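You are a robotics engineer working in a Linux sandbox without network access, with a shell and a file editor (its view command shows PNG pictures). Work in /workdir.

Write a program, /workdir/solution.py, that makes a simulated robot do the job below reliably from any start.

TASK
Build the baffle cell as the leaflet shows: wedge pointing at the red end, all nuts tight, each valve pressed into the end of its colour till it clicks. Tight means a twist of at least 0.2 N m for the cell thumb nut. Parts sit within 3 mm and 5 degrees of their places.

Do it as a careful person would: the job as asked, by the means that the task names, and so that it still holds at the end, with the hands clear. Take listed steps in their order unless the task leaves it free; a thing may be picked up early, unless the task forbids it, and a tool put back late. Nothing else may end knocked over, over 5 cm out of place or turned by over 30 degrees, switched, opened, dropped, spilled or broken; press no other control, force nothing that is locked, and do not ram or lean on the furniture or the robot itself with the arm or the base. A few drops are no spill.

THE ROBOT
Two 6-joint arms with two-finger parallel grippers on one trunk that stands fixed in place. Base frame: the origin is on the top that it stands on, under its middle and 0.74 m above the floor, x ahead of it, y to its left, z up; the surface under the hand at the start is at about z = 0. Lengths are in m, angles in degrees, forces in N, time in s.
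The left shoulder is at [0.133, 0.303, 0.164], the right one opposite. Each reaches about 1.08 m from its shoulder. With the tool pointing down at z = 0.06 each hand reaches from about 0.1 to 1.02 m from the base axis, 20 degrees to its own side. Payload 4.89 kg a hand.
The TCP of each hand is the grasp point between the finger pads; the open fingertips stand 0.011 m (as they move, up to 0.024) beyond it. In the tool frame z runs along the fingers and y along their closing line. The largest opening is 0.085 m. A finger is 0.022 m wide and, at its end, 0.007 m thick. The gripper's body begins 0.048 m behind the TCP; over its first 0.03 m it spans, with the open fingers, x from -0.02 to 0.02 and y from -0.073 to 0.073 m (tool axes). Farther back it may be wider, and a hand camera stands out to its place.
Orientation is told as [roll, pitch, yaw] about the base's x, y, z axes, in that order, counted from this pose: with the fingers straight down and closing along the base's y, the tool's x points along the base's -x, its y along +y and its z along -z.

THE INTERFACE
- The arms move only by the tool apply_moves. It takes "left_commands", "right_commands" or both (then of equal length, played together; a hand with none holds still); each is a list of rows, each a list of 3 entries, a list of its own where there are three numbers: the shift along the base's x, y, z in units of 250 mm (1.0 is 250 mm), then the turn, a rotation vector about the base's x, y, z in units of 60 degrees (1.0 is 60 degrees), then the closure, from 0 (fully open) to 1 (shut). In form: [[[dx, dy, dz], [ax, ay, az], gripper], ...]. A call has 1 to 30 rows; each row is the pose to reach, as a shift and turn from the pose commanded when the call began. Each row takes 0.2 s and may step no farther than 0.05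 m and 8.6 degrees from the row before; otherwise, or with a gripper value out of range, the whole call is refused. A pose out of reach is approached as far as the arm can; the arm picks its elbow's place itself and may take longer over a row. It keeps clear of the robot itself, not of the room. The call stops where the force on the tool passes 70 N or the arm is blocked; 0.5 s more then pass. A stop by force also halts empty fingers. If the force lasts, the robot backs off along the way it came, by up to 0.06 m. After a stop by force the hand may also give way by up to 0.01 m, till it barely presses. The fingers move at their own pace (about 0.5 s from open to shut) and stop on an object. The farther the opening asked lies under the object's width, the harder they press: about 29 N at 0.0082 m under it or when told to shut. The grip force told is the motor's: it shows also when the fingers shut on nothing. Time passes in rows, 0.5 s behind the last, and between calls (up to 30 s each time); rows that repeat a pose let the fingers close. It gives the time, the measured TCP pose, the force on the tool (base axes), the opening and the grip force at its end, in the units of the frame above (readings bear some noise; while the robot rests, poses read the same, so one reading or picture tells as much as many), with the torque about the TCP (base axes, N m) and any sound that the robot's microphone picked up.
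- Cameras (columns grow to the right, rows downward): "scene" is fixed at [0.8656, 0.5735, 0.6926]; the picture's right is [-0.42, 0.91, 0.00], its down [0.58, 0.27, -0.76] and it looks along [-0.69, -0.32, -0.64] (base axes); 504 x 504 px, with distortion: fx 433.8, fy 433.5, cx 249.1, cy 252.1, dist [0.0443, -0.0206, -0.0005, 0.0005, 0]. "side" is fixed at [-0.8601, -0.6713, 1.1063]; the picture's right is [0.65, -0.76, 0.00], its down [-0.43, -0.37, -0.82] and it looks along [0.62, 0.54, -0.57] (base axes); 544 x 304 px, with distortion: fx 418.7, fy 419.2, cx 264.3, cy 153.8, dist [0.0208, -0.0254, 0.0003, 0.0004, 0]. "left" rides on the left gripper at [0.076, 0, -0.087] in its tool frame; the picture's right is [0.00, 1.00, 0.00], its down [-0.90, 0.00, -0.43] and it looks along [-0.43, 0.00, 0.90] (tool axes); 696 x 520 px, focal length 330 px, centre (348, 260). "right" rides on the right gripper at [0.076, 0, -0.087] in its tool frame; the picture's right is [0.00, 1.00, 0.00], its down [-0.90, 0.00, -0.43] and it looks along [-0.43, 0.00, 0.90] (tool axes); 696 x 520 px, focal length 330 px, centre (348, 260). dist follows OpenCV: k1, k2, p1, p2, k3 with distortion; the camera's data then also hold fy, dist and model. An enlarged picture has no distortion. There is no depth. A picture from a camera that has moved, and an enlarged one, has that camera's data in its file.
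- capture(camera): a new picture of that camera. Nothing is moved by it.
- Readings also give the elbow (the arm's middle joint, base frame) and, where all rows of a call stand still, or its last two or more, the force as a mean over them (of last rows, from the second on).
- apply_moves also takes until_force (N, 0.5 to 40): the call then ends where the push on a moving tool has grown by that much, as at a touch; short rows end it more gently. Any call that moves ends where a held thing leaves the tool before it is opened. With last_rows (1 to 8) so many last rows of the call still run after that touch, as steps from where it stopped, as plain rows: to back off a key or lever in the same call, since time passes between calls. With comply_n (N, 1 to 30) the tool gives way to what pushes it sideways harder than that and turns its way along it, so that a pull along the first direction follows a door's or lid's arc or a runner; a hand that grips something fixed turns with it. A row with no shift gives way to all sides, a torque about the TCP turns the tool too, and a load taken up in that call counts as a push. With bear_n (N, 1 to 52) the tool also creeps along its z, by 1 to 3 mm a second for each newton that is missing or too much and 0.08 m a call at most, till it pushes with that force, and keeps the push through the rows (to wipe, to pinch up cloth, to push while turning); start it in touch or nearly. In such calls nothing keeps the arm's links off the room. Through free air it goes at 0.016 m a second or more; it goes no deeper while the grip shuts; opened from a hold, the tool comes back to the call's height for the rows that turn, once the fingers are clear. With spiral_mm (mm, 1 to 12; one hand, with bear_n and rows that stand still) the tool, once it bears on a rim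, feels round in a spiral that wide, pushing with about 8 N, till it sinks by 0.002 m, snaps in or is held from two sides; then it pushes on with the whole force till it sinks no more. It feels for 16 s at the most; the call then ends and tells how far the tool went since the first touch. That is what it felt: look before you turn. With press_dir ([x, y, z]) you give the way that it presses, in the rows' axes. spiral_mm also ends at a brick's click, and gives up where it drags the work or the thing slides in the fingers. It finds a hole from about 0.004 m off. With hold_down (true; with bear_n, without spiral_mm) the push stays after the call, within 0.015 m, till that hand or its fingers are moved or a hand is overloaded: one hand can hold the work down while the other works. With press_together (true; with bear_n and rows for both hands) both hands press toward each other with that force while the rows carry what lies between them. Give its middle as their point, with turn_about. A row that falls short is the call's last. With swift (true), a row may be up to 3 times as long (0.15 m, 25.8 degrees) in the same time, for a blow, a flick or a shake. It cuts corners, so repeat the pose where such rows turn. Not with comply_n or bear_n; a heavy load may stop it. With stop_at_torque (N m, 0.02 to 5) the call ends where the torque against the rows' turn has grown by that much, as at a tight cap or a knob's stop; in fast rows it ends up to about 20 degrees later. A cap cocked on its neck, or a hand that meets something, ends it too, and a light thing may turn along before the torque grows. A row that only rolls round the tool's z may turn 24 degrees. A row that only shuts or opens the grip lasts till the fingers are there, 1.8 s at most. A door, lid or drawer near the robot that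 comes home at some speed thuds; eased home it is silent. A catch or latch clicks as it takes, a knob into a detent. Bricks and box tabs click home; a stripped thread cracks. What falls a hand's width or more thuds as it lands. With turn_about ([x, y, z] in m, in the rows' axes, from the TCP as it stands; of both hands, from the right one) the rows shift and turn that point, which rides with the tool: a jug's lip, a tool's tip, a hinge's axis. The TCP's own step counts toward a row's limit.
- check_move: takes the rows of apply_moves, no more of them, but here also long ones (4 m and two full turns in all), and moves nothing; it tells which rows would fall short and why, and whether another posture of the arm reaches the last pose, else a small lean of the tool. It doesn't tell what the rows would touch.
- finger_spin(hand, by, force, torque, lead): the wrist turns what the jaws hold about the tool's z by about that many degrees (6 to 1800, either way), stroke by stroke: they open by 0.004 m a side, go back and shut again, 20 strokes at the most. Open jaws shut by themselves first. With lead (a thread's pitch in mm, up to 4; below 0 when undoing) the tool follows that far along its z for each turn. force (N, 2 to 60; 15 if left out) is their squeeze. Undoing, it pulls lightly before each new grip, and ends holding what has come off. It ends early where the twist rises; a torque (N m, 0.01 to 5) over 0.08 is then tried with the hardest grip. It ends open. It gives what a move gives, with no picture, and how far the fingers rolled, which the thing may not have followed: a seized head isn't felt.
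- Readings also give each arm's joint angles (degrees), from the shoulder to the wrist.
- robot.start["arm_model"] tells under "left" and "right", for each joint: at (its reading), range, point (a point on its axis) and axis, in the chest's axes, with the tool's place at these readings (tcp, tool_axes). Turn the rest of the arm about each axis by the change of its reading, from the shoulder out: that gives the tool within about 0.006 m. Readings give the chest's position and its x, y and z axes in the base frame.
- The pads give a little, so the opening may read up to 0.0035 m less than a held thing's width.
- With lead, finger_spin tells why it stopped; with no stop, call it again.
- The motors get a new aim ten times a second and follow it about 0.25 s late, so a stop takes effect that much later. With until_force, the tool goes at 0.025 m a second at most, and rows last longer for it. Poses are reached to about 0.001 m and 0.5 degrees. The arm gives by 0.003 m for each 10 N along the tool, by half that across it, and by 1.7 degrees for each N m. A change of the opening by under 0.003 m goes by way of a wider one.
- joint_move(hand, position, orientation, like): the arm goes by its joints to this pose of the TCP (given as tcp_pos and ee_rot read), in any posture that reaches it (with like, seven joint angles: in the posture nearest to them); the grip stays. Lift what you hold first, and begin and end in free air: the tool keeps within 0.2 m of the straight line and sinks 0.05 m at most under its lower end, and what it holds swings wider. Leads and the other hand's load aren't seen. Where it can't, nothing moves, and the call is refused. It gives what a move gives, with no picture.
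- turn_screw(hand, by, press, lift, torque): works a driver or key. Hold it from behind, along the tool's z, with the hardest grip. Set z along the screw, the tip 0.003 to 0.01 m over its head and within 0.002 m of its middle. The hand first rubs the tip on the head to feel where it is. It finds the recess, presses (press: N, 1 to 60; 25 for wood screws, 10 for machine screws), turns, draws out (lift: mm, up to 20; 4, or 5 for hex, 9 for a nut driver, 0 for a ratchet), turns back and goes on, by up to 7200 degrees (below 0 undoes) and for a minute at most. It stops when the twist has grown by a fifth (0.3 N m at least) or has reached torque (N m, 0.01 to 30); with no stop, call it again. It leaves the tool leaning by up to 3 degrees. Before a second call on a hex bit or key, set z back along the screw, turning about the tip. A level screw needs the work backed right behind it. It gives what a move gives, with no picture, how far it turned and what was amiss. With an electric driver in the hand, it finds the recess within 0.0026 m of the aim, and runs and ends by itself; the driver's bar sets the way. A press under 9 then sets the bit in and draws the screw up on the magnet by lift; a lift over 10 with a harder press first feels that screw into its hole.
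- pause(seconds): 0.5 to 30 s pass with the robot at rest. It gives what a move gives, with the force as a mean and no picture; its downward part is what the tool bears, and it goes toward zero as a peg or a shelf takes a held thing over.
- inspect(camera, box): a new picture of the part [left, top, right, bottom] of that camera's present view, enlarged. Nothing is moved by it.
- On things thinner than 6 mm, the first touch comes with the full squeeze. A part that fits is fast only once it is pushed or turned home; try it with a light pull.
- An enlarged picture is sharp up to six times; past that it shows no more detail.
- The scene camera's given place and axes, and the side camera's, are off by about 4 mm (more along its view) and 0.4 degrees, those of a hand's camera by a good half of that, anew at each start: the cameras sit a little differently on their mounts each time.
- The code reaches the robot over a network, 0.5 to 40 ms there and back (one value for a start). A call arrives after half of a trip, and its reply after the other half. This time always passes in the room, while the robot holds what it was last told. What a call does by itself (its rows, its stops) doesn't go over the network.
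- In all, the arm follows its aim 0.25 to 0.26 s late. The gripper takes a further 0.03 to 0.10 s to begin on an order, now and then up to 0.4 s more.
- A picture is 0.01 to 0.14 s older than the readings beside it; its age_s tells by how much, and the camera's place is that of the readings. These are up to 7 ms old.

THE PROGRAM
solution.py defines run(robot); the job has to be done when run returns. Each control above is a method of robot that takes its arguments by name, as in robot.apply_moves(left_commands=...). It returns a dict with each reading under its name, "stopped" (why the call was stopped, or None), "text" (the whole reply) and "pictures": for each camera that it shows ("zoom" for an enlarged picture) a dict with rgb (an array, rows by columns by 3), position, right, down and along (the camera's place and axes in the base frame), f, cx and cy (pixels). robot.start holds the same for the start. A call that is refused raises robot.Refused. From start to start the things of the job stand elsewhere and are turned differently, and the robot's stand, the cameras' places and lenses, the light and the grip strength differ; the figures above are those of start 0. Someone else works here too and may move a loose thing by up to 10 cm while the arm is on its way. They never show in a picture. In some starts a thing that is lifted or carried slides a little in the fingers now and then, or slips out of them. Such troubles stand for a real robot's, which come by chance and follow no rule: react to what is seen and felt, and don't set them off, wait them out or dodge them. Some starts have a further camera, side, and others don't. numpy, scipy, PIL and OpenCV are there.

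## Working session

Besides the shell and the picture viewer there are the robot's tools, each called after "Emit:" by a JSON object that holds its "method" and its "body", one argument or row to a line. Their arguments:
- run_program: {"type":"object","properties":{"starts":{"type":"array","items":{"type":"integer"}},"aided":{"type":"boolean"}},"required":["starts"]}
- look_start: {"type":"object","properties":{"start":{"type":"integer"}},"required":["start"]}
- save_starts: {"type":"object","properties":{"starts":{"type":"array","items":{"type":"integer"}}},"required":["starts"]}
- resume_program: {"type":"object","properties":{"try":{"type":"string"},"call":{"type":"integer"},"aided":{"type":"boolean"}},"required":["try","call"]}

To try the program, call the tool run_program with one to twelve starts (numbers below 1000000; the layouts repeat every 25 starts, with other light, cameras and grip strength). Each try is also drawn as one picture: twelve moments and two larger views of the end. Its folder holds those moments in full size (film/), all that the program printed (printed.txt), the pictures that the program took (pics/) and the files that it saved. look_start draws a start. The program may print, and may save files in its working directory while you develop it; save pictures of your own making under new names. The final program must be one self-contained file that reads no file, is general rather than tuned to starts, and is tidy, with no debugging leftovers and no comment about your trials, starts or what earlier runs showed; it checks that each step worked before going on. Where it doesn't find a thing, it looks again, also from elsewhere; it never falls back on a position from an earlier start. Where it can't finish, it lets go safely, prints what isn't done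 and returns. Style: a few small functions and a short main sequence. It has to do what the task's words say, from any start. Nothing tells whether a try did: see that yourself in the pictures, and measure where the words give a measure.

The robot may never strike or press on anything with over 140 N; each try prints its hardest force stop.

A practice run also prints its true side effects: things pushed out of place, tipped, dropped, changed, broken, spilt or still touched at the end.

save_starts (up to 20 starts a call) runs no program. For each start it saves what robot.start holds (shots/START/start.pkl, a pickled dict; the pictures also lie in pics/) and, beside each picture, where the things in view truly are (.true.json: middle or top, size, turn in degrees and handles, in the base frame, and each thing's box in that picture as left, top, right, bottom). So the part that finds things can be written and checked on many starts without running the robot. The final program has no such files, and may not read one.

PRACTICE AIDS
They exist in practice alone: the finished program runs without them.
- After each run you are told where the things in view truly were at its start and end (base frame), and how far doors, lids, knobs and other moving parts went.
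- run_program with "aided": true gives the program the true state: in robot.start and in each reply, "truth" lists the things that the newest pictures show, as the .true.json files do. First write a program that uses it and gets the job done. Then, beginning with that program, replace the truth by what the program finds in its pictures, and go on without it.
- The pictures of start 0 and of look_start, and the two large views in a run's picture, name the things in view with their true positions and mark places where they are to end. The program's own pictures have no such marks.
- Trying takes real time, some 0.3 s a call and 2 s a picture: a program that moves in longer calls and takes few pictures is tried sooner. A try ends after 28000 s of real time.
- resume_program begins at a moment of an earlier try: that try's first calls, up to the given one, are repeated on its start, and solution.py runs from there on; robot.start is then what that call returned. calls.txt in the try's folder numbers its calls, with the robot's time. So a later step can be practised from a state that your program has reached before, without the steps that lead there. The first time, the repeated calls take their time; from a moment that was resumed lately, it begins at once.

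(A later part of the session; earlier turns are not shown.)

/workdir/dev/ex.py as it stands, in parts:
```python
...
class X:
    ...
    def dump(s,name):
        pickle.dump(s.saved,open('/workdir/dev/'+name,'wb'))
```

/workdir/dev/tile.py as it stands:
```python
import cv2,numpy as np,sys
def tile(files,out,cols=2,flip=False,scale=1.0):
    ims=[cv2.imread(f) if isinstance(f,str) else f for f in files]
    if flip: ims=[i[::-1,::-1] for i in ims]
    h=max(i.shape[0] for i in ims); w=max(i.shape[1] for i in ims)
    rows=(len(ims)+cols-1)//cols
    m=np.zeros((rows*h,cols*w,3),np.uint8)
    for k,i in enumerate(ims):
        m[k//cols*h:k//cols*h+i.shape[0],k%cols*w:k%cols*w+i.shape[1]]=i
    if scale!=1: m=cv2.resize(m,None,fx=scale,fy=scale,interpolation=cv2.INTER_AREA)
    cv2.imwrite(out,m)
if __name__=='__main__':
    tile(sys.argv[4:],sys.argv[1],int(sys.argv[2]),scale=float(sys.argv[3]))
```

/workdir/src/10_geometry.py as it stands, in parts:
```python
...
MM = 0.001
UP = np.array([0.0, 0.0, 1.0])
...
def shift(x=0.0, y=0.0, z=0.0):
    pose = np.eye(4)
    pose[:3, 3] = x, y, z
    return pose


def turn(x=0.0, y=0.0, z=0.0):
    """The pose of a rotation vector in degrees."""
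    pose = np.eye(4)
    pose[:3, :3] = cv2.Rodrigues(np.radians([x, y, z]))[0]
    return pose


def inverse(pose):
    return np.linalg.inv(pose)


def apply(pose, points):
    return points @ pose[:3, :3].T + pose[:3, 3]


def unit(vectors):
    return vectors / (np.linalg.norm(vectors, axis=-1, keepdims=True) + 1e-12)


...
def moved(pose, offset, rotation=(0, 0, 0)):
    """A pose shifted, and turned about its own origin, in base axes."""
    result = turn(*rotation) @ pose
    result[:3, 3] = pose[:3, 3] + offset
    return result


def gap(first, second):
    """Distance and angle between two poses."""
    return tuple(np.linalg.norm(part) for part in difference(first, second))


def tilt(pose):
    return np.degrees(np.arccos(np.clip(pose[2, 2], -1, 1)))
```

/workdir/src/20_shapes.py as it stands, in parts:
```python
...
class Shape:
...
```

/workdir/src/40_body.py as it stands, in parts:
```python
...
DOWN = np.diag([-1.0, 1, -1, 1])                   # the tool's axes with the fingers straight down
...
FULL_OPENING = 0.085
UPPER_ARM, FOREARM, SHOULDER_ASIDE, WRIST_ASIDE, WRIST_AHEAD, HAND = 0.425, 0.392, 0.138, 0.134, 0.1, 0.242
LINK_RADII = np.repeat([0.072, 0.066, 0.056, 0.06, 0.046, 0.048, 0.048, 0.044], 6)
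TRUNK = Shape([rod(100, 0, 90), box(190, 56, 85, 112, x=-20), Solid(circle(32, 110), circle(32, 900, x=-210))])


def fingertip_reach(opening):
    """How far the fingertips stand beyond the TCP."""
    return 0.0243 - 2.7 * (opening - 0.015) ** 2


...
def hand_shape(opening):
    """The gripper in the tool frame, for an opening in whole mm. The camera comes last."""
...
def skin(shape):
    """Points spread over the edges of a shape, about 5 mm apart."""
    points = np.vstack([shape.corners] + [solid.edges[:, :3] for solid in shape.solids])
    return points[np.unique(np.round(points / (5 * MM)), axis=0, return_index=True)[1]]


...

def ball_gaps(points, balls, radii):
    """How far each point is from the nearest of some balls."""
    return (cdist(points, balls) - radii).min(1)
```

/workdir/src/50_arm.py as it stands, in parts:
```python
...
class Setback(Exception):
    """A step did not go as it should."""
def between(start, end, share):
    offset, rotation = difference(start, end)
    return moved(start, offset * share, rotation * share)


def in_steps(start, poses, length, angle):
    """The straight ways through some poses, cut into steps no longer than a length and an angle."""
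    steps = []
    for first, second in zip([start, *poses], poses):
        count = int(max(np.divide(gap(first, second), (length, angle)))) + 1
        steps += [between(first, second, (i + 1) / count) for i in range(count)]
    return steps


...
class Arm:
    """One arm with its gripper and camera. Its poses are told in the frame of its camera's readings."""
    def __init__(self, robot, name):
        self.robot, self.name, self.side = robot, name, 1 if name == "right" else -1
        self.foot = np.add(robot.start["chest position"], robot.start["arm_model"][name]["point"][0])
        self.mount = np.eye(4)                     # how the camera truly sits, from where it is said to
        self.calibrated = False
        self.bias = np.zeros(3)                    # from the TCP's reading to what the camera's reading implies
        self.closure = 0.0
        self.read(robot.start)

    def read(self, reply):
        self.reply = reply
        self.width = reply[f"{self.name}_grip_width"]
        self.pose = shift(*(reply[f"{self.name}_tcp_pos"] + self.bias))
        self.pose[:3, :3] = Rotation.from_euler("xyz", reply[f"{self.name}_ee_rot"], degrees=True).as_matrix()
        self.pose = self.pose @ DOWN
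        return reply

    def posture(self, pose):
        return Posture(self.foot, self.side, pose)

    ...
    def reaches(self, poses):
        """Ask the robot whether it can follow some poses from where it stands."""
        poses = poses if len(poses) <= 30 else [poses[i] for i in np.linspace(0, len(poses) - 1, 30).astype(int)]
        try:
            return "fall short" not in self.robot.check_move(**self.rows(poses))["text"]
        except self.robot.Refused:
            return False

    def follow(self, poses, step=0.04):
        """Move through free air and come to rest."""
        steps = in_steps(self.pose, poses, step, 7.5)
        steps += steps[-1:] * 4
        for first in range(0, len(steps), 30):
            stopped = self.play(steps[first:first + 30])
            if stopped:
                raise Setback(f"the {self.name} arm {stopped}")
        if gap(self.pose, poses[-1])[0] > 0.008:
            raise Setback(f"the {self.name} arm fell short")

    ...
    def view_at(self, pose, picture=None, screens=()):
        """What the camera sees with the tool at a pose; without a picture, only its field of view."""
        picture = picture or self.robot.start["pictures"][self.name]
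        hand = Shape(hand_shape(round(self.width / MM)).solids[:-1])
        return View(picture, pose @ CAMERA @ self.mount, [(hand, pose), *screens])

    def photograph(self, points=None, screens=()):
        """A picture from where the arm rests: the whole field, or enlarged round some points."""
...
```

View /workdir/start0/pics/000_scene.png

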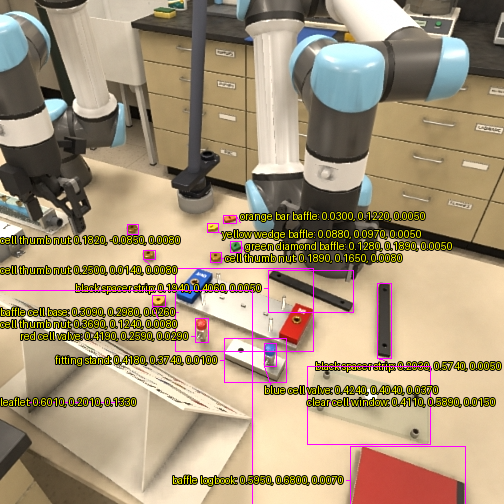

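View /workdir/dev/m_scene0.png

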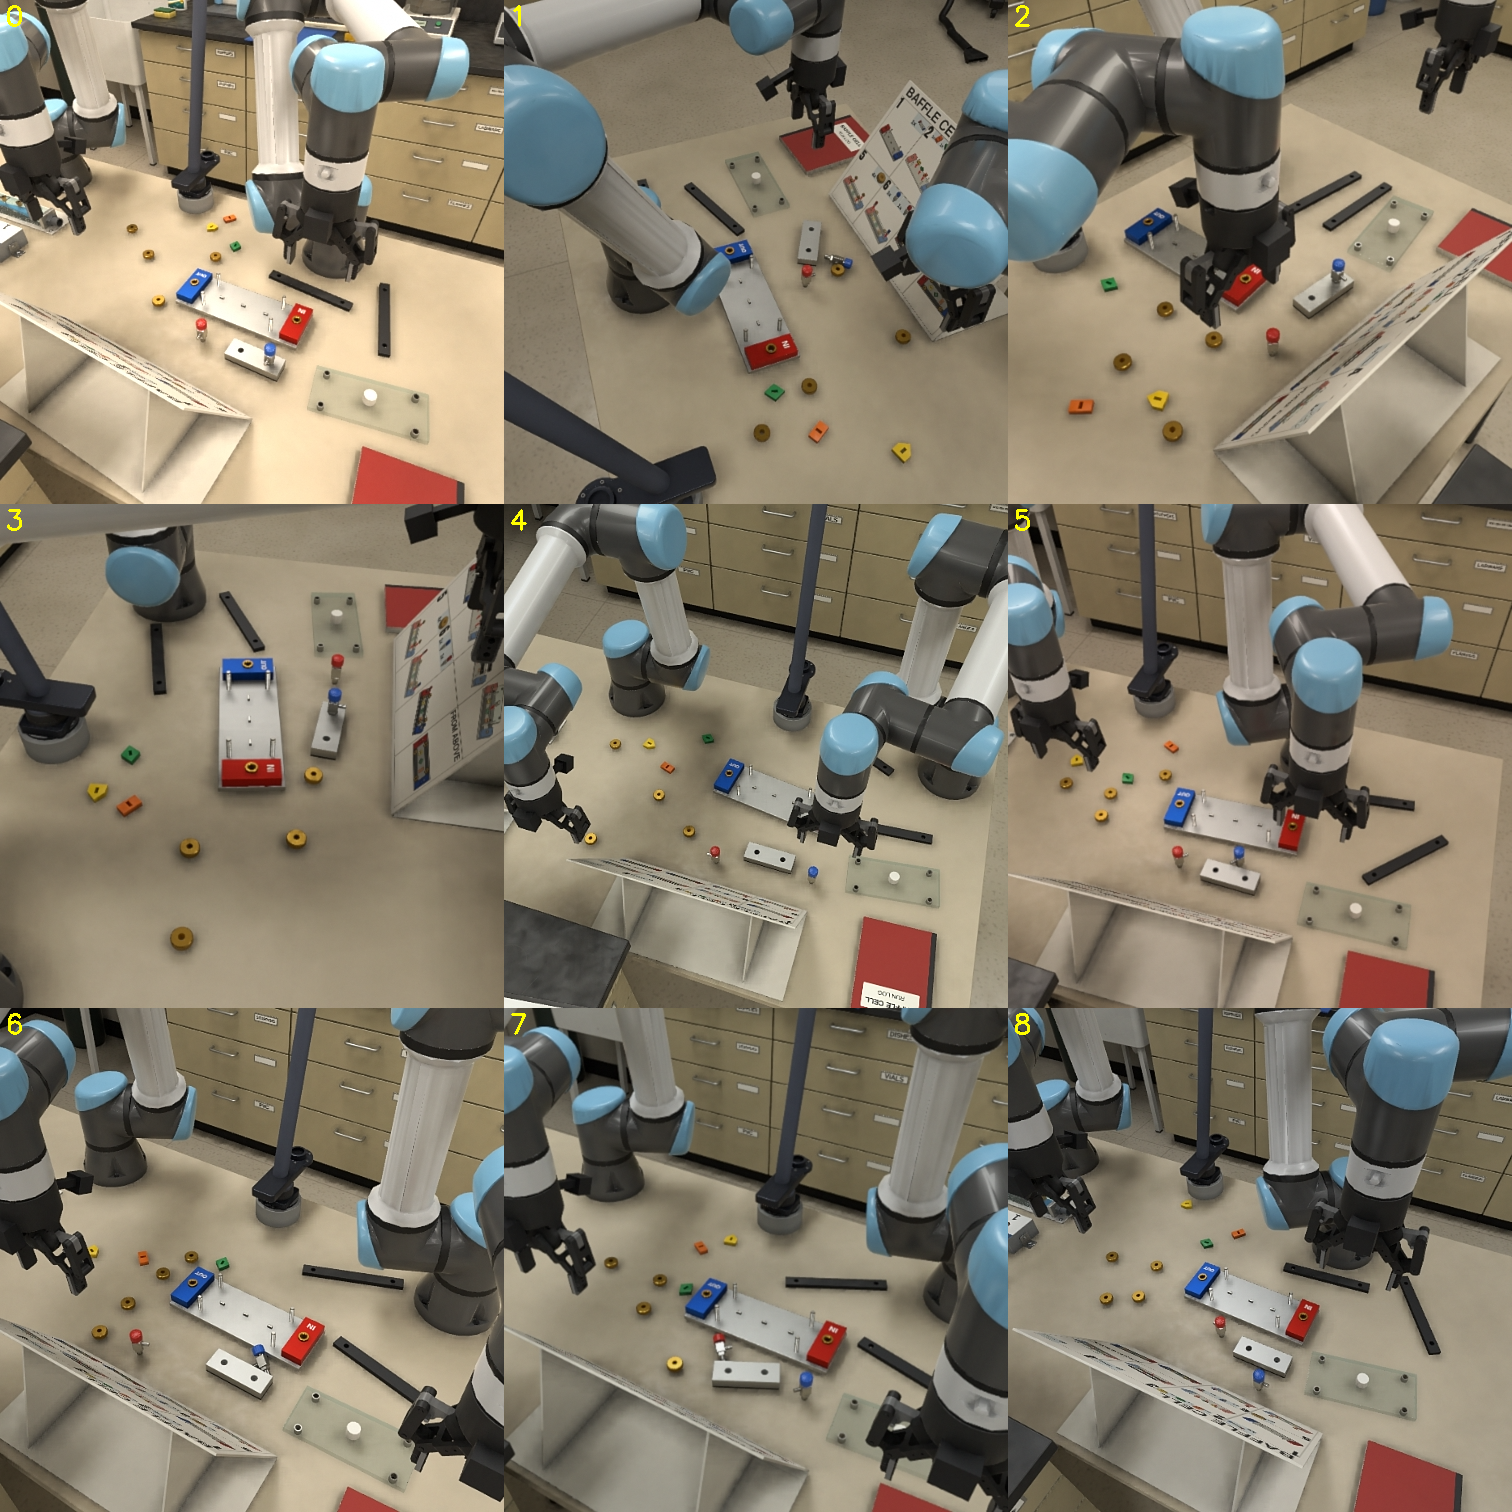

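```bash
cd /workdir; python3 - <<'E'
import pickle,json,numpy as np
np.set_printoptions(precision=3,suppress=True,linewidth=170)
for s in range(25):
    st=pickle.load(open(f'shots/{s}/start.pkl','rb'))
    print(s, np.array(st['left_tcp_pos']),np.array(st['left_ee_rot']),np.array(st['right_tcp_pos']),np.array(st['right_ee_rot']), {k:np.array(v['position']).round(2).tolist() for k,v in st['pictures'].items() if k in('scene','side')})
print(st.keys())
print(st['arm_model'])
print({k:v for k,v in st['pictures']['scene'].items() if k!='rgb'})
E
```

```text
0 [0.388 0.465 0.264] [0. 0. 0.] [0.474 0.033 0.267] [ 0.  -0.1  0. ] {'scene': [0.87, 0.57, 0.69], 'side': [-0.86, -0.67, 1.11]}
1 [0.409 0.45  0.271] [0. 0. 0.] [0.387 0.033 0.314] [0. 0. 0.] {'scene': [0.04, -0.26, 0.87], 'side': [1.32, 0.43, 1.42]}
2 [0.417 0.525 0.279] [0. 0. 0.] [0.474 0.016 0.251] [0. 0. 0.] {'scene': [0.76, -0.25, 0.7], 'side': [-0.25, -0.32, 0.7]}
3 [0.549 0.347 0.336] [0. 0. 0.] [ 0.559 -0.05   0.333] [0. 0. 0.] {'scene': [0.43, -0.61, 0.7], 'side': [-0.56, 1.1, 1.23]}
4 [0.524 0.201 0.314] [0. 0. 0.] [ 0.626 -0.283  0.269] [0. 0. 0.] {'scene': [1.07, 0.24, 1.25], 'side': [0.05, 0.06, 1.13]}
5 [0.497 0.513 0.342] [0. 0. 0.] [0.465 0.094 0.31 ] [0. 0. 0.] {'scene': [1.04, 0.61, 1.06], 'side': [-0.04, -0.16, 0.92]}
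6 [0.571 0.521 0.306] [0. 0. 0.] [ 0.559 -0.042  0.275] [0.1 0.  0. ] {'scene': [0.89, 0.47, 0.84], 'side': [-0.07, 0.03, 1.05]}
7 [0.621 0.458 0.263] [0. 0. 0.] [ 0.555 -0.084  0.245] [0. 0. 0.] {'scene': [0.94, 0.43, 0.77], 'side': [0.03, -0.15, 1.05]}
8 [0.42  0.504 0.324] [0. 0. 0.] [0.474 0.026 0.284] [0. 0. 0.] {'scene': [0.83, 0.55, 0.76], 'side': [-0.71, -0.56, 1.25]}
9 [0.525 0.198 0.305] [0. 0. 0.] [ 0.576 -0.151  0.347] [0. 0. 0.] {'scene': [-0.01, 0.74, 0.75], 'side': [0.97, 0.12, 0.75]}
10 [0.561 0.359 0.269] [0. 0. 0.] [ 0.468 -0.082  0.346] [0. 0. 0.] {'scene': [0.8, -0.22, 0.77], 'side': [-0.1, 1.05, 1.0]}
11 [0.609 0.151 0.283] [0. 0. 0.] [ 0.497 -0.39   0.354] [-0.1  0.   0. ] {'scene': [0.24, -0.79, 0.67], 'side': [-0.1, -0.01, 1.05]}
12 [0.587 0.361 0.329] [0. 0. 0.] [ 0.538 -0.159  0.327] [0. 0. 0.] {'scene': [-0.02, -0.67, 0.7], 'side': [1.03, 0.07, 0.7]}
13 [0.532 0.177 0.32 ] [0. 0. 0.] [ 0.481 -0.289  0.324] [0. 0. 0.] {'scene': [0.0, 0.75, 0.65], 'side': [0.95, -0.36, 0.66]}
14 [0.547 0.391 0.308] [0. 0. 0.] [ 0.561 -0.022  0.337] [0. 0. 0.] {'scene': [1.22, -0.85, 1.08], 'side': [-0.29, -1.12, 1.08]}
15 [0.409 0.44  0.245] [0. 0. 0.] [ 0.475 -0.008  0.295] [0. 0. 0.] {'scene': [1.25, 0.78, 1.35], 'side': [-0.02, 0.1, 1.04]}
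16 [0.637 0.497 0.309] [0. 0. 0.] [ 0.549 -0.113  0.268] [0.1 0.  0. ] {'scene': [0.84, 0.51, 0.91], 'side': [-0.11, 0.12, 1.12]}
17 [0.553 0.358 0.252] [0. 0. 0.] [ 0.611 -0.26   0.302] [0. 0. 0.] {'scene': [1.26, 0.24, 1.0], 'side': [0.03, 0.01, 1.07]}
18 [0.61  0.418 0.317] [0. 0. 0.] [ 0.557 -0.066  0.317] [0. 0. 0.] {'scene': [0.43, -0.67, 0.75], 'side': [-0.08, 0.0, 1.07]}
19 [0.415 0.51  0.309] [0. 0. 0.] [0.47  0.066 0.279] [0. 0. 0.] {'scene': [1.21, 0.61, 0.95], 'side': [0.09, 1.0, 0.73]}
20 [0.338 0.512 0.3  ] [0. 0. 0.] [0.383 0.066 0.281] [0. 0. 0.] {'scene': [0.8, 0.12, 0.8], 'side': [-0.08, -0.4, 1.06]}
21 [0.47  0.445 0.256] [0. 0. 0.] [0.474 0.023 0.251] [0. 0. 0.] {'scene': [0.08, -0.54, 0.64], 'side': [0.89, 0.69, 0.64]}
22 [0.545 0.324 0.267] [0. 0. 0.] [ 0.545 -0.133  0.318] [0. 0. 0.] {'scene': [0.92, 0.21, 0.75], 'side': [-0.07, 0.05, 1.01]}
23 [0.481 0.462 0.344] [0. 0. 0.] [ 0.474 -0.016  0.351] [0. 0. 0.] {'scene': [0.08, -0.67, 0.65], 'side': [0.88, -0.31, 0.65]}
24 [0.48  0.423 0.318] [0. 0. 0.] [ 0.558 -0.056  0.251] [0. 0. 0.] {'scene': [1.15, 0.82, 0.79], 'side': [0.08, 0.92, 0.62]}
dict_keys(['stopped', 'text', 'time', 'left_tcp_pos', 'left_ee_rot', 'left_ft_force', 'left_ft_torque', 'left_grip_width', 'left_grasp_force', 'left_joint angles', 'left_elbow', 'right_tcp_pos', 'right_ee_rot', 'right_ft_force', 'right_ft_torque', 'right_grip_width', 'right_grasp_force', 'right_joint angles', 'right_elbow', 'chest position', 'chest axes', 'pictures', 'arm_model'])
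{'left': {'at': [-19.02, -12.74, 0.0, 105.38, 92.64, 90.0, -19.02], 'range': [[-170.0, 170.0], [-95.0, 112.0], [0.0, 0.0], [2.0, 164.0], [-66.0, 273.0], [-170.0, 170.0], [-175.0, 175.0]], 'point': [[0.06, 0.42, 0.0], [0.105, 0.2895, 0.0], [0.105, 0.2895, 0.0], [-0.0263, 0.3828, 0.4146], [0.3439, 0.5104, 0.3965], [0.3852, 0.3904, 0.3965], [0.4798, 0.4229, 0.2965]], 'axis': [[0.0, 0.0, -1.0], [-0.3258, 0.9454, 0.0], [0.0, 0.0, 0.0], [-0.3258, 0.9454, 0.0], [0.3258, -0.9454, 0.0], [0.9454, 0.3258, 0.0], [0.0, 0.0001, 1.0]], 'slides': [False, False, False, False, False, False, False], 'tcp': [0.4798, 0.4229, 0.1545], 'tool_axes': [[-1.0, 0.0002, 0.0], [0.0002, 1.0, -0.0001], [0.0, -0.0001, -1.0]]}, 'right': {'at': [23.59, 16.15, 0.0, 85.6, 101.78, 89.96, 23.61], 'range': [[-170.0, 170.0], [-95.0, 112.0], [0.0, 0.0], [2.0, 164.0], [-66.0, 273.0], [-170.0, 170.0], [-175.0, 175.0]], 'point': [[0.06, -0.42, 0.0], [0.0048, -0.2935, 0.0], [0.0048, -0.2935, 0.0], [0.1655, -0.3663, 0.4083], [0.5172, -0.2127, 0.3285], [0.4664, -0.0963, 0.3285], [0.5581, -0.0562, 0.2285]], 'axis': [[0.0, 0.0, 1.0], [-0.4002, 0.9164, 0.0], [0.0, 0.0, 0.0], [-0.4002, 0.9164, 0.0], [0.4002, -0.9164, 0.0], [-0.9164, -0.4002, -0.0006], [0.0003, 0.0009, -1.0]], 'slides': [False, False, False, False, False, False, False], 'tcp': [0.5581, -0.0561, 0.0865], 'tool_axes': [[-1.0, 0.0005, -0.0003], [0.0005, 1.0, 0.0009], [0.0003, 0.0009, -1.0]]}}
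{'position': array([1.151, 0.822, 0.791]), 'right': array([-0.614,  0.789,  0.   ]), 'down': array([ 0.402,  0.312, -0.861]), 'along': array([-0.679, -0.528, -0.509]), 'f': 673.4, 'cx': 249.1, 'cy': 252.1, 'fy': 673.0, 'dist': array([ 0.044, -0.021, -0.001,  0.001,  0.   ]), 'model': 'radial', 'age_s': 0.075}
```

```bash
cd /workdir; python3 - <<'E'
import re
p='src/40_body.py'; s=open(p).read()
s=s.replace('''

def ball_gaps(points, balls, radii):
    """How far each point is from the nearest of some balls."""
    return (cdist(points, balls) - radii).min(1)
''','''
    def distance(self, points, links=slice(None)):
        return (cdist(points, self.balls[links]) - LINK_RADII[links]).min(1)

    def hides(self, pose, points, eye):
        rays, balls = unit(points - eye), apply(pose, self.balls) - eye
        along = np.clip(rays @ balls.T, 0, np.linalg.norm(points - eye, axis=1)[:, None])
        return (np.sum(balls ** 2, 1) - along ** 2 < (1.12 * LINK_RADII) ** 2).any(1)
''')
s=s.replace('''LINK_RADII = np.repeat([0.072, 0.066, 0.056, 0.06, 0.046, 0.048, 0.048, 0.044], 6)
''','''LINK_RADII = np.repeat([0.072, 0.066, 0.056, 0.06, 0.046, 0.048, 0.048, 0.044], 6)
INNER_LINKS, MOVING_LINKS, WRIST_LINKS = slice(0, 18), slice(12, None), slice(30, None)
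''')
open(p,'w').write(s)
E
cat > src/60_bench.py <<'E'
# ---------------------------------------------------------------- what stands where, and the free ways between

LINK_MARGIN = 0.01                                 # the links are known less well than the fingers


@dataclass(eq=False)
class Thing:
    kind: Kind
    pose: np.ndarray


def parting(shape, pose, other, other_pose):
    """About how far two shapes are apart."""
    points, other_points = apply(pose, skin(shape)), apply(other_pose, skin(other))
    rough = max((points.min(0) - other_points.max(0)).max(), (other_points.min(0) - points.max(0)).max())
    if rough > 0.03:
        return rough
    return min(other.distance(other_pose, points).min(), shape.distance(pose, other_points).min())


def crossing(arm, start, end, push):
    """Poses from start to end that skirt the arm's own foot and keep the wrist off its limits."""
    ends = np.array([start[:3, 3], end[:3, 3]])
    radii = np.linalg.norm((ends - arm.foot)[:, :2], axis=1)
    rolls = [arm.posture(pose).roll for pose in (start, end)]
    poses = []
    for share in np.linspace(0, 1, 2 + int((gap(start, end)[0] + push) / 0.03 + np.ptp(rolls) / 12))[1:]:
        weights = np.array([1 - share, share])
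        out = (weights @ ends - arm.foot) * [1, 1, 0]
        outward = max(0, min(weights @ radii, 0.32) + push * np.sin(np.pi * share) - np.linalg.norm(out))
        fingers = unit(weights @ [start[:3, 2], end[:3, 2]])
        pose = moved(DOWN, weights @ ends + outward * unit(out), swing(-UP, fingers))
        poses.append(pose @ turn(z=weights @ rolls - arm.posture(pose).roll))
    return poses


class Bench:
    """The two arms and the things on the table, as last seen."""

    def __init__(self, robot):
        self.robot = robot
        self.arms = [Arm(robot, "left"), Arm(robot, "right")]
        self.things = []

    def other(self, arm):
        return self.arms[arm is self.arms[0]]

    def obstacles(self, spared=()):
        return [(TRUNK, np.eye(4))] + [(thing.kind.shape, thing.pose) for thing in self.things if thing not in spared]

    def clearance(self, arm, pose, opening, spared=(), load=None):
        """The least gap round an arm with its tool at a pose. load: a held shape with its pose in the hand."""
        own, idle = arm.posture(pose), self.other(arm)
        if not own.possible:
            return -1
        other = idle.posture(idle.parked)
        bodies = [(hand_shape(round(opening / MM)), pose)] + ([(load[0], pose @ load[1])] if load else [])
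        obstacles = [*self.obstacles(spared), (hand_shape(round(FULL_OPENING / MM)), idle.parked)]
        points = np.vstack([apply(place, skin(shape)) for shape, place in bodies])
        links, radii = own.balls[MOVING_LINKS], LINK_RADII[MOVING_LINKS]
        link_gaps = [own.distance(points, INNER_LINKS).min(), other.distance(points).min(),
                     (other.distance(links) - radii).min(), (links[:, 2] - radii).min(),
                     (own.distance(own.balls[WRIST_LINKS], INNER_LINKS) - LINK_RADII[WRIST_LINKS]).min() + LINK_MARGIN,
                     *[(shape.distance(place, links) - radii).min() for shape, place in obstacles]]
        gaps = [min(link_gaps) - LINK_MARGIN, points[:, 2].min()]
        return min(gaps + [parting(*body, *obstacle) for body in bodies for obstacle in obstacles])

    def routes(self, arm, start, goal, opening, spared=(), load=None):
        """The clear ways between two tool poses, the plainest first."""
        def room(pose):
            return self.clearance(arm, pose, opening, spared, load)

        needed = min(0.02, room(start) - 0.003, room(goal) - 0.003)
        for height, push in itertools.product((0, 0.15, 0.24, 0.36, 0.5), (0, 0.1, 0.2)):
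            first, last = (moved(pose, UP * max(0, height - pose[2, 3])) for pose in (start, goal))
            way = [*in_steps(start, [first], 0.03, 9), *crossing(arm, first, last, push),
                   *in_steps(last, [goal], 0.03, 9)]
            if all(room(pose) > max(needed, -0.02) for pose in way[::2] + way[1::2]):
                yield way

    def route(self, arm, goal, spared=(), load=None):
        """A way to a goal that is clear and that the robot says it can follow, or None."""
        ways = itertools.islice(self.routes(arm, arm.pose, goal, arm.width, spared, load), 4)
        return next((way for way in ways if arm.reaches(way)), None)

    def travel(self, arm, goal, spared=(), load=None):
        way = self.route(arm, goal, spared, load)
        if way is None:
            raise Setback(f"the {arm.name} arm has no free way to {goal[:3, 3].round(2)}")
        arm.follow(way)

    def park(self, arm):
        """Fold an arm away, high up, with its shoulder turned off the table."""
        if gap(arm.pose, arm.parked)[0] > 0.01:
            self.travel(arm, arm.parked)
E
cat >> src/10_geometry.py <<'E'


def swing(start, end):
    """The least rotation vector (degrees) that takes one direction into another."""
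    return unit(np.cross(start, end)) * np.degrees(np.arccos(np.clip(start @ end, -1, 1)))
E
python3 - <<'E'
p='/workdir/src/50_arm.py'; s=open(p).read()
s=s.replace('''        self.mount = np.eye(4) ''','''        self.parked = shift(*(self.foot + [0.1, self.side * 0.28, 0.45])) @ turn(z=self.side * 45) @ DOWN
        self.mount = np.eye(4) ''')
open(p,'w').write(s)
E
cat >> dev/vis.py <<'E'
KINDS={'baffle cell base':CELL,'yellow wedge baffle':WEDGE,'green diamond baffle':DIAMOND,'orange bar baffle':BAR,'black spacer strip':STRIP,'clear cell window':WINDOW,'cell thumb nut':NUT,'red cell valve':RED_VALVE,'blue cell valve':BLUE_VALVE,'fitting stand':STAND,'leaflet':LEAFLET}
def true_things(things):
    out=[]
    for t in things:
        k=KINDS.get(t['name'])
        if k is None: continue
        P=shift(t['centre'][0],t['centre'][1],t['foot_top_z'][0])@turn(z=t['yaw'])
        if k is WEDGE: P=P@shift(0.0025)
        if k in(RED_VALVE,BLUE_VALVE): P=P@shift(0,-0.005)
        if k is LEAFLET:
            P=P@turn(z=90)
            if P[0,0]<0: P=P@turn(z=180)
            P=P@shift(-0.0965)
        th=Thing(k,P); th.true=t; out.append(th)
    return out
def layout(s):
    seen={}
    for f in glob.glob(f'/workdir/shots/{s%25}/pics/*.true.json'):
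        for t in json.load(open(f))['things']: seen[(t['name'],tuple(t['centre']))]=t
    return list(seen.values())
class Fake:
    class Refused(Exception): pass
    def __init__(s,n): s.start=pickle.load(open(f'/workdir/shots/{n}/start.pkl','rb'))
    def check_move(s,**k): return {'text':'ok'}
E
cd dev; cat > t1.py <<'E'
from vis import *
import time,collections
for s in range(25):
    L=layout(s); c=collections.Counter(t['name'] for t in L)
    print(s,len(true_things(L)),[ (t['name'],t['centre'],t['size']) for t in L if t['name'] not in KINDS and t['name']!='baffle logbook' and t['centre'][0]<0.62 and t['centre'][1]>-0.62][:6])
b=Bench(Fake(0)); b.things=true_things(layout(0))
for a in b.arms:
    p=a.posture(a.parked); print(a.parked[:3,3],p.possible,p.roll,p.balls[::6])
    t=time.time(); print(b.clearance(a,a.parked,0.085),b.clearance(a,a.pose,0.085),time.time()-t)
    t=time.time(); w=b.route(a,a.parked); print(len(w),time.time()-t)
E
python3 t1.py
```

```text
0 15 []
1 15 []
2 15 []
3 15 []
4 15 []
5 15 []
6 15 []
7 15 []
8 15 []
9 15 []
10 15 []
11 15 []
12 15 []
13 15 []
14 15 []
15 15 []
16 15 []
17 15 []
18 15 []
19 15 []
20 15 []
21 15 []
22 15 []
23 15 []
24 15 []
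[0.16  0.14  0.614] True 1.441835862275785 [[ 0.06   0.42   0.033]
 [ 0.06   0.42   0.164]
 [-0.035  0.32   0.164]
 [-0.113  0.394  0.575]
 [-0.018  0.494  0.575]
 [ 0.18   0.306  0.856]
 [ 0.088  0.209  0.856]
 [ 0.16   0.14   0.856]]
0.09145451583479468 0.04106450565713826 0.06756424903869629
23 0.12954211235046387
[ 0.16  -0.14   0.614] True -1.441835862275785 [[ 0.06  -0.42   0.033]
 [ 0.06  -0.42   0.164]
 [-0.035 -0.32   0.164]
 [-0.113 -0.394  0.575]
 [-0.018 -0.494  0.575]
 [ 0.18  -0.306  0.856]
 [ 0.088 -0.209  0.856]
 [ 0.16  -0.14   0.856]]
0.0979 0.08596264903617505 0.012403726577758789
22 0.13543701171875
```

```bash
cd /workdir; cat > src/70_plans.py <<'E'
# ---------------------------------------------------------------- choosing a hand and a grip

PLAY = 0.012                                       # how much wider than a part the fingers come to it
HOVER = 0.055                                      # how far over a part or its seat the hand stops to look
ENOUGH_ROOM = 0.006


@dataclass(eq=False)
class Transfer:
    """One way to take a thing to a goal."""
    arm: Arm
    grip: np.ndarray          # the tool's pose in the thing's frame
    width: float
    goal: np.ndarray
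    merit: float


def grips_from_above(kind, grips, leans):
    """Tool poses in a part's frame, each with the part's width there and how awkward it is."""
    for (x, angle, width), flip, lean in itertools.product(grips, (0, 180), leans):
        if not (flip and len(grips) == len(ALL_ROUND)):
            tips = kind.tips + 11 * np.sin(np.radians(abs(lean)))
            grip = (shift(x * MM, 0, tips * MM) @ turn(z=angle + flip) @ turn(y=lean) @ DOWN
                    @ shift(z=-fingertip_reach(width * MM)))
            yield grip, width * MM, abs(lean) / 12 + abs(x) / 60


def transfers(bench, thing, grips, goals):
    """The ways to take a thing to one of some goals with room for the arm at both ends, the best first."""
    known = {}

    def room(arm, pose, opening, load):
        key = arm, opening, (pose.round(4) + 0.0).tobytes()
        if key not in known:
            low = bench.clearance(arm, moved(pose, 0.004 * UP), opening, [thing])
            high = low > 0 and bench.clearance(arm, moved(pose, HOVER * UP), opening, [thing], load)
            known[key] = min(low, high, ENOUGH_ROOM) / MM - abs(arm.posture(pose).roll) / 150 * (low > 0)
        return known[key]

    found = []
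    for arm, (grip, width, awkwardness) in itertools.product(bench.arms, grips):
        load = thing.kind.shape, inverse(grip)
        at_start = room(arm, thing.pose @ grip, width + PLAY, load)
        for goal in goals if at_start > 0 else ():
            at_goal = room(arm, goal @ grip, width + PLAY / 2, load)
            if at_goal > 0:
                merit = at_start + at_goal - awkwardness - gap(arm.pose, thing.pose)[0]
                found.append(Transfer(arm, grip, width, goal, merit))
    return sorted(found, key=lambda transfer: -transfer.merit)
E
cd dev; cat > t2.py <<'E'
from vis import *
import time
SEATS=[(WEDGE,-52,0,13),(DIAMOND,0,0,13),(BAR,52,0,13),(STRIP,0,33,13),(STRIP,0,-33,13),(WINDOW,0,0,23)]+[(NUT,x,y,36) for x,y in STUDS]+[(RED_VALVE,-120,0,22),(BLUE_VALVE,120,0,22)]
for s in range(25):
    t0=time.time()
    b=Bench(Fake(s)); b.things=true_things(layout(s)); cell=[t for t in b.things if t.kind is CELL][0]; done=[]; out=[]
    for k,x,y,z in SEATS:
        th=[t for t in b.things if t.kind is k and t not in done][0]
        if k is NUT: th.pose=shift(*th.pose[:3,3])@turn(z=cell.true['yaw'])
        goals=[cell.pose@shift(x*MM,y*MM,z*MM)@turn(z=a) for a in k.alike]
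        g=k.grips[:2] if k is STRIP else k.grips
        for leans in ((0,),(15,-15,30,-30)):
            T=transfers(b,th,list(grips_from_above(k,g,leans)),goals)
            if T or k is NUT: break
        if T: t=T[0]; lean=tilt(t.grip@DOWN); out.append(f"{t.arm.name[0]}{t.merit:.0f}"+(f"/{lean:.0f}" if lean>1 else ''))
        else: out.append(f'--{k.name}{th.pose[:2,3]}')
        th.pose=goals[0]; done.append(th)
    print(s,' '.join(out),round(time.time()-t0))
E
python3 t2.py
```

```text
0 r11 r11 l11 r2/30 l8/30 l11 r12 r12 r12 r12 r12 l11 8
1 r10 r11 r11 l8/30 l8/15 l10/15 r7 r12 r12 r12 l11 r11 8
2 r11 r10/15 r11 r8/15 l7 l12 r12 r12 r12 r12 r11 l12 8
3 r8 l10/15 r11 r9 r9 r11 r12 r12 r12 r11 r11 l10 8
4 l11 l11 r11 r10 r10 l11 r12 r12 l11 r12 r11 l11 7
5 r10 r11 l11 l6/30 l8/30 l11 r12 r12 r12 r12 l10 r11 7
6 r11 r11 r11 r10 r10 r11 r12 r12 r12 r12 r11 r11 8
7 l9/15 r11 r11 l10 r10 l11 r12 r12 r12 r12 r11 r11 8
8 --wedge baffle[ 0.087 -0.008] r11 r11 --spacer strip[0.175 0.415] l9 l11 r12 r12 r12 r12 l11 l11 6
9 l10 r11 r11 r9 r10 l11 r11 r12 r11 r12 l11 l11 7
10 l10 r10/15 r11 r10 r10 l12 r12 r12 r11 r12 r11 l11 9
11 r11 l11 l11 r9 r10 l11 r12 r12 r12 r12 l11 l12 9
12 l11 r11 r11 r6/15 r9 l11 r12 r12 r12 r12 r11 r11 8
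13 l10 r11 l11 l9 r10 r11 r12 r12 r11 r12 r11 l11 8
14 r10 r10/15 r11 r10 r10 r11 r12 r12 r12 r11 r11 r12 8
15 r11 r11 r11 r10 r10 l11 r12 r12 r12 r12 r11 r11 8
16 r11 r11 l11 r10 r9 l11 r12 r12 r12 r12 r11 r12 9
17 l10 r11 r11 r10 r8 l11 r12 r12 r12 r11 l11 r11 9
18 r11 r11 l11 r10 --spacer strip[0.055 0.252] r11 r12 r12 r11 r12 r11 r11 9
19 r11 r12 r11 r10 r5/30 l11 r12 r12 r12 r12 l10 r11 7
20 r11 r11 r11 l5/15 --spacer strip[0.125 0.578] l10/15 r12 r12 r12 r12 r11 l9/15 10
21 r11 r11 r11 l10 r9 l11 r12 r12 r12 r12 r11 l11 9
22 l11 r9/30 r11 r10 r9 l11 r11 r12 r12 r12 l11 l11 10
23 l10 r8/30 r11 --spacer strip[0.173 0.411] r10 r11 r12 r11 r12 r12 r10 l11 8
24 l11 r11 r11 r6/30 r10 l11 r12 r12 r12 r11 r11 r11 9
```

```bash
cd /workdir/dev; cat > t3.py <<'E'
from vis import *
for s,k,xy in [(8,WEDGE,(.087,-.008)),(8,STRIP,(.175,.415)),(18,STRIP,(.055,.252)),(20,STRIP,(.125,.578)),(23,STRIP,(.173,.411)),(0,STRIP,(.194,.406)),(22,DIAMOND,(.09,0))]:
    b=Bench(Fake(s)); b.things=true_things(layout(s))
    th=min([t for t in b.things if t.kind is k],key=lambda t:np.linalg.norm(t.pose[:2,3]-xy))
    print(s,k.name,th.true['yaw'],th.pose[:2,3])
    for arm in b.arms:
        r=[]
        for (x,a,w),flip,lean in itertools.product(k.grips+((0,90,29),)*(k is WEDGE),(0,180),(0,15,-15,30,-30,45,-45)):
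            g=next(grips_from_above(k,[(x,a+flip,w)],[lean]))
            p=th.pose@g[0]; lo=b.clearance(arm,moved(p,.004*UP),g[1]+PLAY,[th]); hi=b.clearance(arm,moved(p,HOVER*UP),g[1]+PLAY,[th],(k.shape,inverse(g[0])))
            if lo>0: r.append((x,a+flip,lean,round(lo*1000),round(hi*1000)))
        print('  ',arm.name,r)
E
python3 t3.py
```

```text
8 wedge baffle 124.0 [ 0.087 -0.008]
   left [(4, 180, 45, 7, -2), (0, 90, -30, 7, -4), (0, 90, -45, 7, -2), (0, 270, 30, 7, -4), (0, 270, 45, 7, -2)]
   right [(0, 90, -30, 7, -4), (0, 90, -45, 7, -2), (0, 270, 30, 7, -4), (0, 270, 45, 7, -2)]
8 spacer strip 95.0 [0.175 0.415]
   left [(-55, 0, -45, 7, 21), (-55, 180, 45, 7, 21), (-85, 0, -30, 7, 21), (-85, 0, -45, 7, 21), (-85, 180, 30, 7, 21), (-85, 180, 45, 7, 21)]
   right [(-27, 0, -45, 7, 7), (-27, 180, 45, 7, 7), (-55, 0, -15, 4, 4), (-55, 0, -30, 7, 18), (-55, 0, -45, 7, 21), (-55, 180, 15, 4, 4), (-55, 180, 30, 7, 18), (-55, 180, 45, 7, 21), (-85, 0, 0, 5, 5), (-85, 0, -15, 7, 21), (-85, 0, -30, 7, 21), (-85, 0, -45, 7, 21), (-85, 180, 0, 7, 13), (-85, 180, 15, 7, 21), (-85, 180, 30, 7, 21), (-85, 180, 45, 7, 21)]
18 spacer strip -80.0 [0.055 0.252]
   left [(-27, 0, 45, 7, -12), (-27, 180, -30, 7, -12), (-27, 180, -45, 7, -12), (27, 0, 15, 7, -12), (27, 0, 30, 7, -12), (27, 180, -15, 7, -12), (27, 180, -30, 7, -12), (-55, 0, 45, 7, -12), (-55, 180, -30, 2, -12), (-55, 180, -45, 7, -12), (55, 0, 15, 7, -12), (55, 0, 30, 7, -12), (55, 180, -15, 7, -12), (55, 180, -30, 4, -12), (85, 0, 15, 7, -12), (85, 0, 30, 6, -12), (85, 180, -15, 2, -12), (85, 180, -30, 2, -12)]
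   right [(-27, 180, -30, 1, -12), (27, 0, 30, 4, -12), (27, 180, -15, 7, -12), (27, 180, -30, 4, -12), (55, 0, 15, 7, -12), (55, 0, 30, 7, -12), (55, 180, 0, 7, -12), (55, 180, -15, 7, -12), (55, 180, -30, 4, -12), (85, 0, 0, 7, -12), (85, 0, 15, 7, -12), (85, 0, 30, 6, -12), (85, 180, 0, 7, -12), (85, 180, 15, 3, -12), (85, 180, -15, 2, -12), (85, 180, -30, 2, -12)]
20 spacer strip 82.0 [0.125 0.578]
   left [(-27, 0, 45, 7, -8), (-27, 180, -30, 7, -8), (27, 0, 15, 7, -8), (27, 0, 30, 7, -8), (27, 0, 45, 7, -8), (27, 180, -15, 7, -8), (27, 180, -30, 7, -8), (-55, 0, 45, 7, -8), (-55, 180, -30, 4, -8), (-55, 180, -45, 7, -8), (55, 0, 15, 7, -8), (55, 0, 30, 7, -8), (55, 0, 45, 7, -8), (55, 180, -15, 7, -8), (55, 180, -30, 7, -8), (85, 0, 15, 7, -8), (85, 0, 30, 7, -8), (85, 0, 45, 7, -8), (85, 180, -15, 7, -8), (85, 180, -30, 7, -8)]
   right []
23 spacer strip 77.0 [0.173 0.411]
   left [(-85, 0, -45, 7, 19), (-85, 180, 45, 7, 19), (85, 0, 45, 7, 19)]
   right [(-55, 0, -45, 3, 3), (-85, 0, -15, 2, 2), (-85, 0, -30, 7, 16)]
0 spacer strip -97.0 [0.194 0.406]
   left [(55, 0, 45, 7, 30), (55, 180, -45, 7, 30), (-85, 180, 45, 7, 23), (85, 0, 45, 7, 40)]
   right [(27, 0, 30, 2, 2), (27, 180, -30, 2, 2), (27, 180, -45, 7, 13), (55, 0, 15, 7, 7), (55, 0, 30, 7, 20), (55, 180, -15, 7, 7), (55, 180, -30, 7, 20), (55, 180, -45, 7, 14), (-85, 180, -15, 0, 0), (85, 0, 0, 7, 14), (85, 0, 15, 7, 27), (85, 0, 30, 7, 40), (85, 180, 0, 7, 14), (85, 180, -15, 7, 27), (85, 180, -30, 7, 40)]
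22 diamond baffle 126.0 [ 0.09  -0.009]
   left [(0, 39.8, -30, 7, 7), (0, 219.8, 30, 7, 7), (0, 219.8, 45, 7, 8)]
   right [(0, 39.8, -30, 7, 7), (0, 219.8, 30, 7, 7), (0, 219.8, 45, 7, 8)]
```

```bash
cd /workdir; python3 - <<'E'
p='src/40_body.py'; s=open(p).read()
s=s.replace("np.repeat([0.072, 0.066,","np.repeat([0.063, 0.066,")
open(p,'w').write(s)
p='src/60_bench.py'; s=open(p).read()
a=s.index('    def clearance('); b=s.index('    def route(self')
s=s[:a]+'''    def clearance(self, arm, pose, opening, spared=(), load=None, alone=False):
        """The least gap round an arm with its tool at a pose.

        load: a held shape with its pose in the hand. alone: as it would be with the other arm parked.
        """
        own, idle = arm.posture(pose), self.other(arm)
        if not own.possible:
            return -1
        idle_pose = idle.parked if alone else idle.pose
        other = idle.posture(idle_pose)
        obstacles = [*self.obstacles(spared), (hand_shape(round(FULL_OPENING / MM)), idle_pose)]
        links, radii = own.balls[MOVING_LINKS], LINK_RADII[MOVING_LINKS] + LINK_MARGIN
        gaps = [(own.distance(own.balls[WRIST_LINKS], INNER_LINKS) - LINK_RADII[WRIST_LINKS]).min(),
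                (other.distance(links) - radii).min(), (links[:, 2] - radii).min(),
                *[(shape.distance(place, links) - radii).min() for shape, place in obstacles]]
        bodies = [(hand_shape(round(opening / MM)), pose, LINK_MARGIN)]
        for shape, place, margin in bodies + ([(load[0], pose @ load[1], 0)] if load else []):
            points = apply(place, skin(shape))
            gaps += [points[:, 2].min(), own.distance(points, INNER_LINKS).min() - margin,
                     other.distance(points).min() - margin,
                     *[parting(shape, place, *obstacle) for obstacle in obstacles]]
        return min(gaps)

    def routes(self, arm, start, goal, opening, spared=(), load=None):
        """The clear ways between two tool poses, the plainest first."""
        def room(pose):
            return self.clearance(arm, pose, opening, spared, load)

        needed = max(min(0.02, room(start) - 0.003, room(goal) - 0.003), -0.02)
        for back, height, push in itertools.product((0, 0.08), (0, 0.15, 0.24, 0.36, 0.5), (0, 0.1, 0.2)):
            drawn = [pose @ shift(z=-back) for pose in (start, goal)]
            first, last = (moved(pose, UP * max(0, height - pose[2, 3])) for pose in drawn)
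            way = [*in_steps(start, [drawn[0], first], 0.03, 9), *crossing(arm, first, last, push),
                   *in_steps(last, [drawn[1], goal], 0.03, 9)]
            if all(room(pose) > needed for pose in way[::3] + way[1::3] + way[2::3]):
                yield way

'''+s[b:]
open(p,'w').write(s)
p='src/50_arm.py'; s=open(p).read()
s=s.replace('''        count = int(max(np.divide(gap(first, second), (length, angle)))) + 1
        steps += [between(first, second, (i + 1) / count) for i in range(count)]
''','''        count = int(np.ceil(max(np.divide(gap(first, second), (length, angle))) - 1e-6))
        steps += [between(first, second, (i + 1) / count) for i in range(count)]
''')
s=s.replace('''        steps = in_steps(self.pose, poses, step, 7.5)
        steps += steps[-1:] * 4
''','''        steps = in_steps(self.pose, poses, step, 7.5) + poses[-1:] * 4
''')
s=s.replace('''        hand = Shape(hand_shape(round(self.width / MM)).solids[:-1])
''','''        hand = Shape(hand_shape(round(self.width / MM)).solids[:-2])
''')
open(p,'w').write(s)
p='src/60_bench.py'; s=open(p).read()
s=s.replace("np.ptp(rolls) / 12))[1:]","np.ptp(rolls) / 7))[1:]")
open(p,'w').write(s)
E
cat > solution.py <<'E'
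import sys,pickle,time
sys.path.insert(0,'/workdir/dev')
from vis import *
def survey_poses(arm):
    return [shift(0.33, y, 0.36) @ turn(z=arm.side*90) @ DOWN for y in ((-0.3,-0.02,0.27) if arm.side>0 else (0.62,0.3,0.0))]
def run(robot):
    b=Bench(robot); out=[]
    for arm in b.arms: arm.follow([moved(arm.pose,UP*(0.38-arm.pose[2,3]))])
    try:
      for arm in b.arms[::-1]:
        b.park(b.other(arm))
        for p in survey_poses(arm):
            b.travel(arm,p)
            v=arm.photograph()
            out.append(dict(pic=v.picture,pose=arm.pose,name=arm.name,other=b.other(arm).pose,width=arm.width))
    except Setback as e: print(e)
    key=np.round(robot.start['left_tcp_pos'],2)
    n=int(np.argmin([np.linalg.norm(np.r_[robot.start['left_tcp_pos'],robot.start['right_tcp_pos']]-k) for k in pickle.load(open('/workdir/dev/keys.pkl','rb'))]))
    pickle.dump(out,open(f'/workdir/dev/sv/{n}_{int(time.time())}.pkl','wb'))
    print(n,len(out),arm.reply['time'])
E
mkdir -p dev/sv; python3 - <<'E'
import pickle,numpy as np
K=[]
for s in range(25):
    st=pickle.load(open(f'/workdir/shots/{s}/start.pkl','rb')); K.append(np.r_[st['left_tcp_pos'],st['right_tcp_pos']])
pickle.dump(K,open('/workdir/dev/keys.pkl','wb'))
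E
cd dev; cat > t1.py <<'E'
from vis import *
for s in range(25):
    b=Bench(Fake(s)); r=[]
    for arm in b.arms: arm.pose=moved(arm.pose,UP*(0.38-arm.pose[2,3]))
    for arm in b.arms[::-1]:
        o=b.other(arm); w=b.route(o,o.parked); r.append(w and len(w)); o.pose=o.parked
        for y in ((-0.3,-0.02,0.27) if arm.side>0 else (0.62,0.3,0.0)):
            p=shift(0.33, y, 0.36) @ turn(z=arm.side*90) @ DOWN
            w=b.route(arm,p); r.append((w and len(w),round(b.clearance(arm,p,.085),3),round(arm.posture(p).roll))if s==0 else w and len(w)); arm.pose=p
    print(s,r)
E
python3 t1.py
```

```text
0 [20, (31, np.float64(0.098), -93), (16, np.float64(0.098), -50), (13, np.float64(-0.015), -32), None, (41, np.float64(0.098), 150), (19, np.float64(0.098), 93), (17, np.float64(0.097), 48)]
1 [20, 31, 16, 13, None, 41, 19, 17]
2 [23, 30, 16, 13, None, 41, 19, 17]
3 [18, 29, 16, 13, None, 41, 19, 17]
4 [17, 24, 16, 13, None, 41, 19, 17]
5 [23, 33, 16, 13, None, 41, 19, 17]
6 [24, 29, 16, 13, None, 41, 19, 17]
7 [23, 27, 16, 13, None, 41, 19, 17]
8 [22, 31, 16, 13, None, 41, 19, 17]
9 [17, 25, 16, 13, None, 41, 19, 17]
10 [19, 26, 16, 13, None, 41, 19, 17]
11 [19, 18, 16, 13, None, 41, 19, 17]
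12 [19, 24, 16, 13, None, 41, 19, 17]
13 [17, 19, 16, 13, None, 41, 19, 17]
14 [19, 30, 16, 13, None, 41, 19, 17]
15 [19, 29, 16, 13, None, 41, 19, 17]
16 [25, 26, 16, 13, None, 41, 19, 17]
17 [18, 24, 16, 13, None, 41, 19, 17]
18 [22, 28, 16, 13, None, 41, 19, 17]
19 [22, 32, 16, 13, None, 41, 19, 17]
20 [23, 32, 16, 13, None, 41, 19, 17]
21 [20, 30, 16, 13, None, 41, 19, 17]
22 [17, 25, 16, 13, None, 41, 19, 17]
23 [21, 29, 16, 13, None, 41, 19, 17]
24 [19, 28, 16, 13, None, 41, 19, 17]
```

```bash
cd /workdir; sed -i 's/self.foot + \[0.1, self.side \* 0.28, 0.45\])) @ turn(z=self.side \* 45)/self.foot + [-0.1, self.side * 0.2, 0.3])) @ turn(z=self.side * 90)/' src/50_arm.py; cd dev; python3 t1.py | head -8; python3 - <<'E'
from vis import *
b=Bench(Fake(0))
for a in b.arms:
    p=a.posture(a.parked); print(a.parked[:3,3],p.possible,p.roll,p.balls[::6]); print(b.clearance(a,a.parked,0.085,alone=True))
E
```

```text
0 [20, (31, np.float64(0.098), -93), (16, np.float64(0.098), -50), (13, np.float64(0.098), -32), 24, (39, np.float64(0.098), 150), (19, np.float64(0.098), 93), (17, np.float64(0.098), 48)]
1 [20, 31, 16, 13, 24, 39, 19, 17]
2 [23, 30, 16, 13, 24, 39, 19, 17]
3 [21, 29, 16, 13, 24, 39, 19, 17]
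4 [22, 24, 16, 13, 24, 39, 19, 17]
5 [24, 33, 16, 13, 24, 39, 19, 17]
6 [26, 29, 16, 13, 24, 39, 19, 17]
7 [25, 27, 16, 13, 24, 39, 19, 17]
[-0.04   0.22   0.464] True 10.252311258467016 [[ 0.06   0.42   0.033]
 [ 0.06   0.42   0.164]
 [-0.076  0.396  0.164]
 [-0.121  0.648  0.503]
 [ 0.014  0.672  0.503]
 [ 0.074  0.342  0.706]
 [-0.058  0.319  0.706]
 [-0.04   0.22   0.706]]
0.09789999999999999
[-0.04  -0.22   0.464] True -10.252311258467016 [[ 0.06  -0.42   0.033]
 [ 0.06  -0.42   0.164]
 [-0.076 -0.395  0.164]
 [-0.121 -0.648  0.503]
 [ 0.014 -0.672  0.503]
 [ 0.074 -0.342  0.706]
 [-0.058 -0.318  0.706]
 [-0.04  -0.22   0.706]]
0.09789999999999999
```

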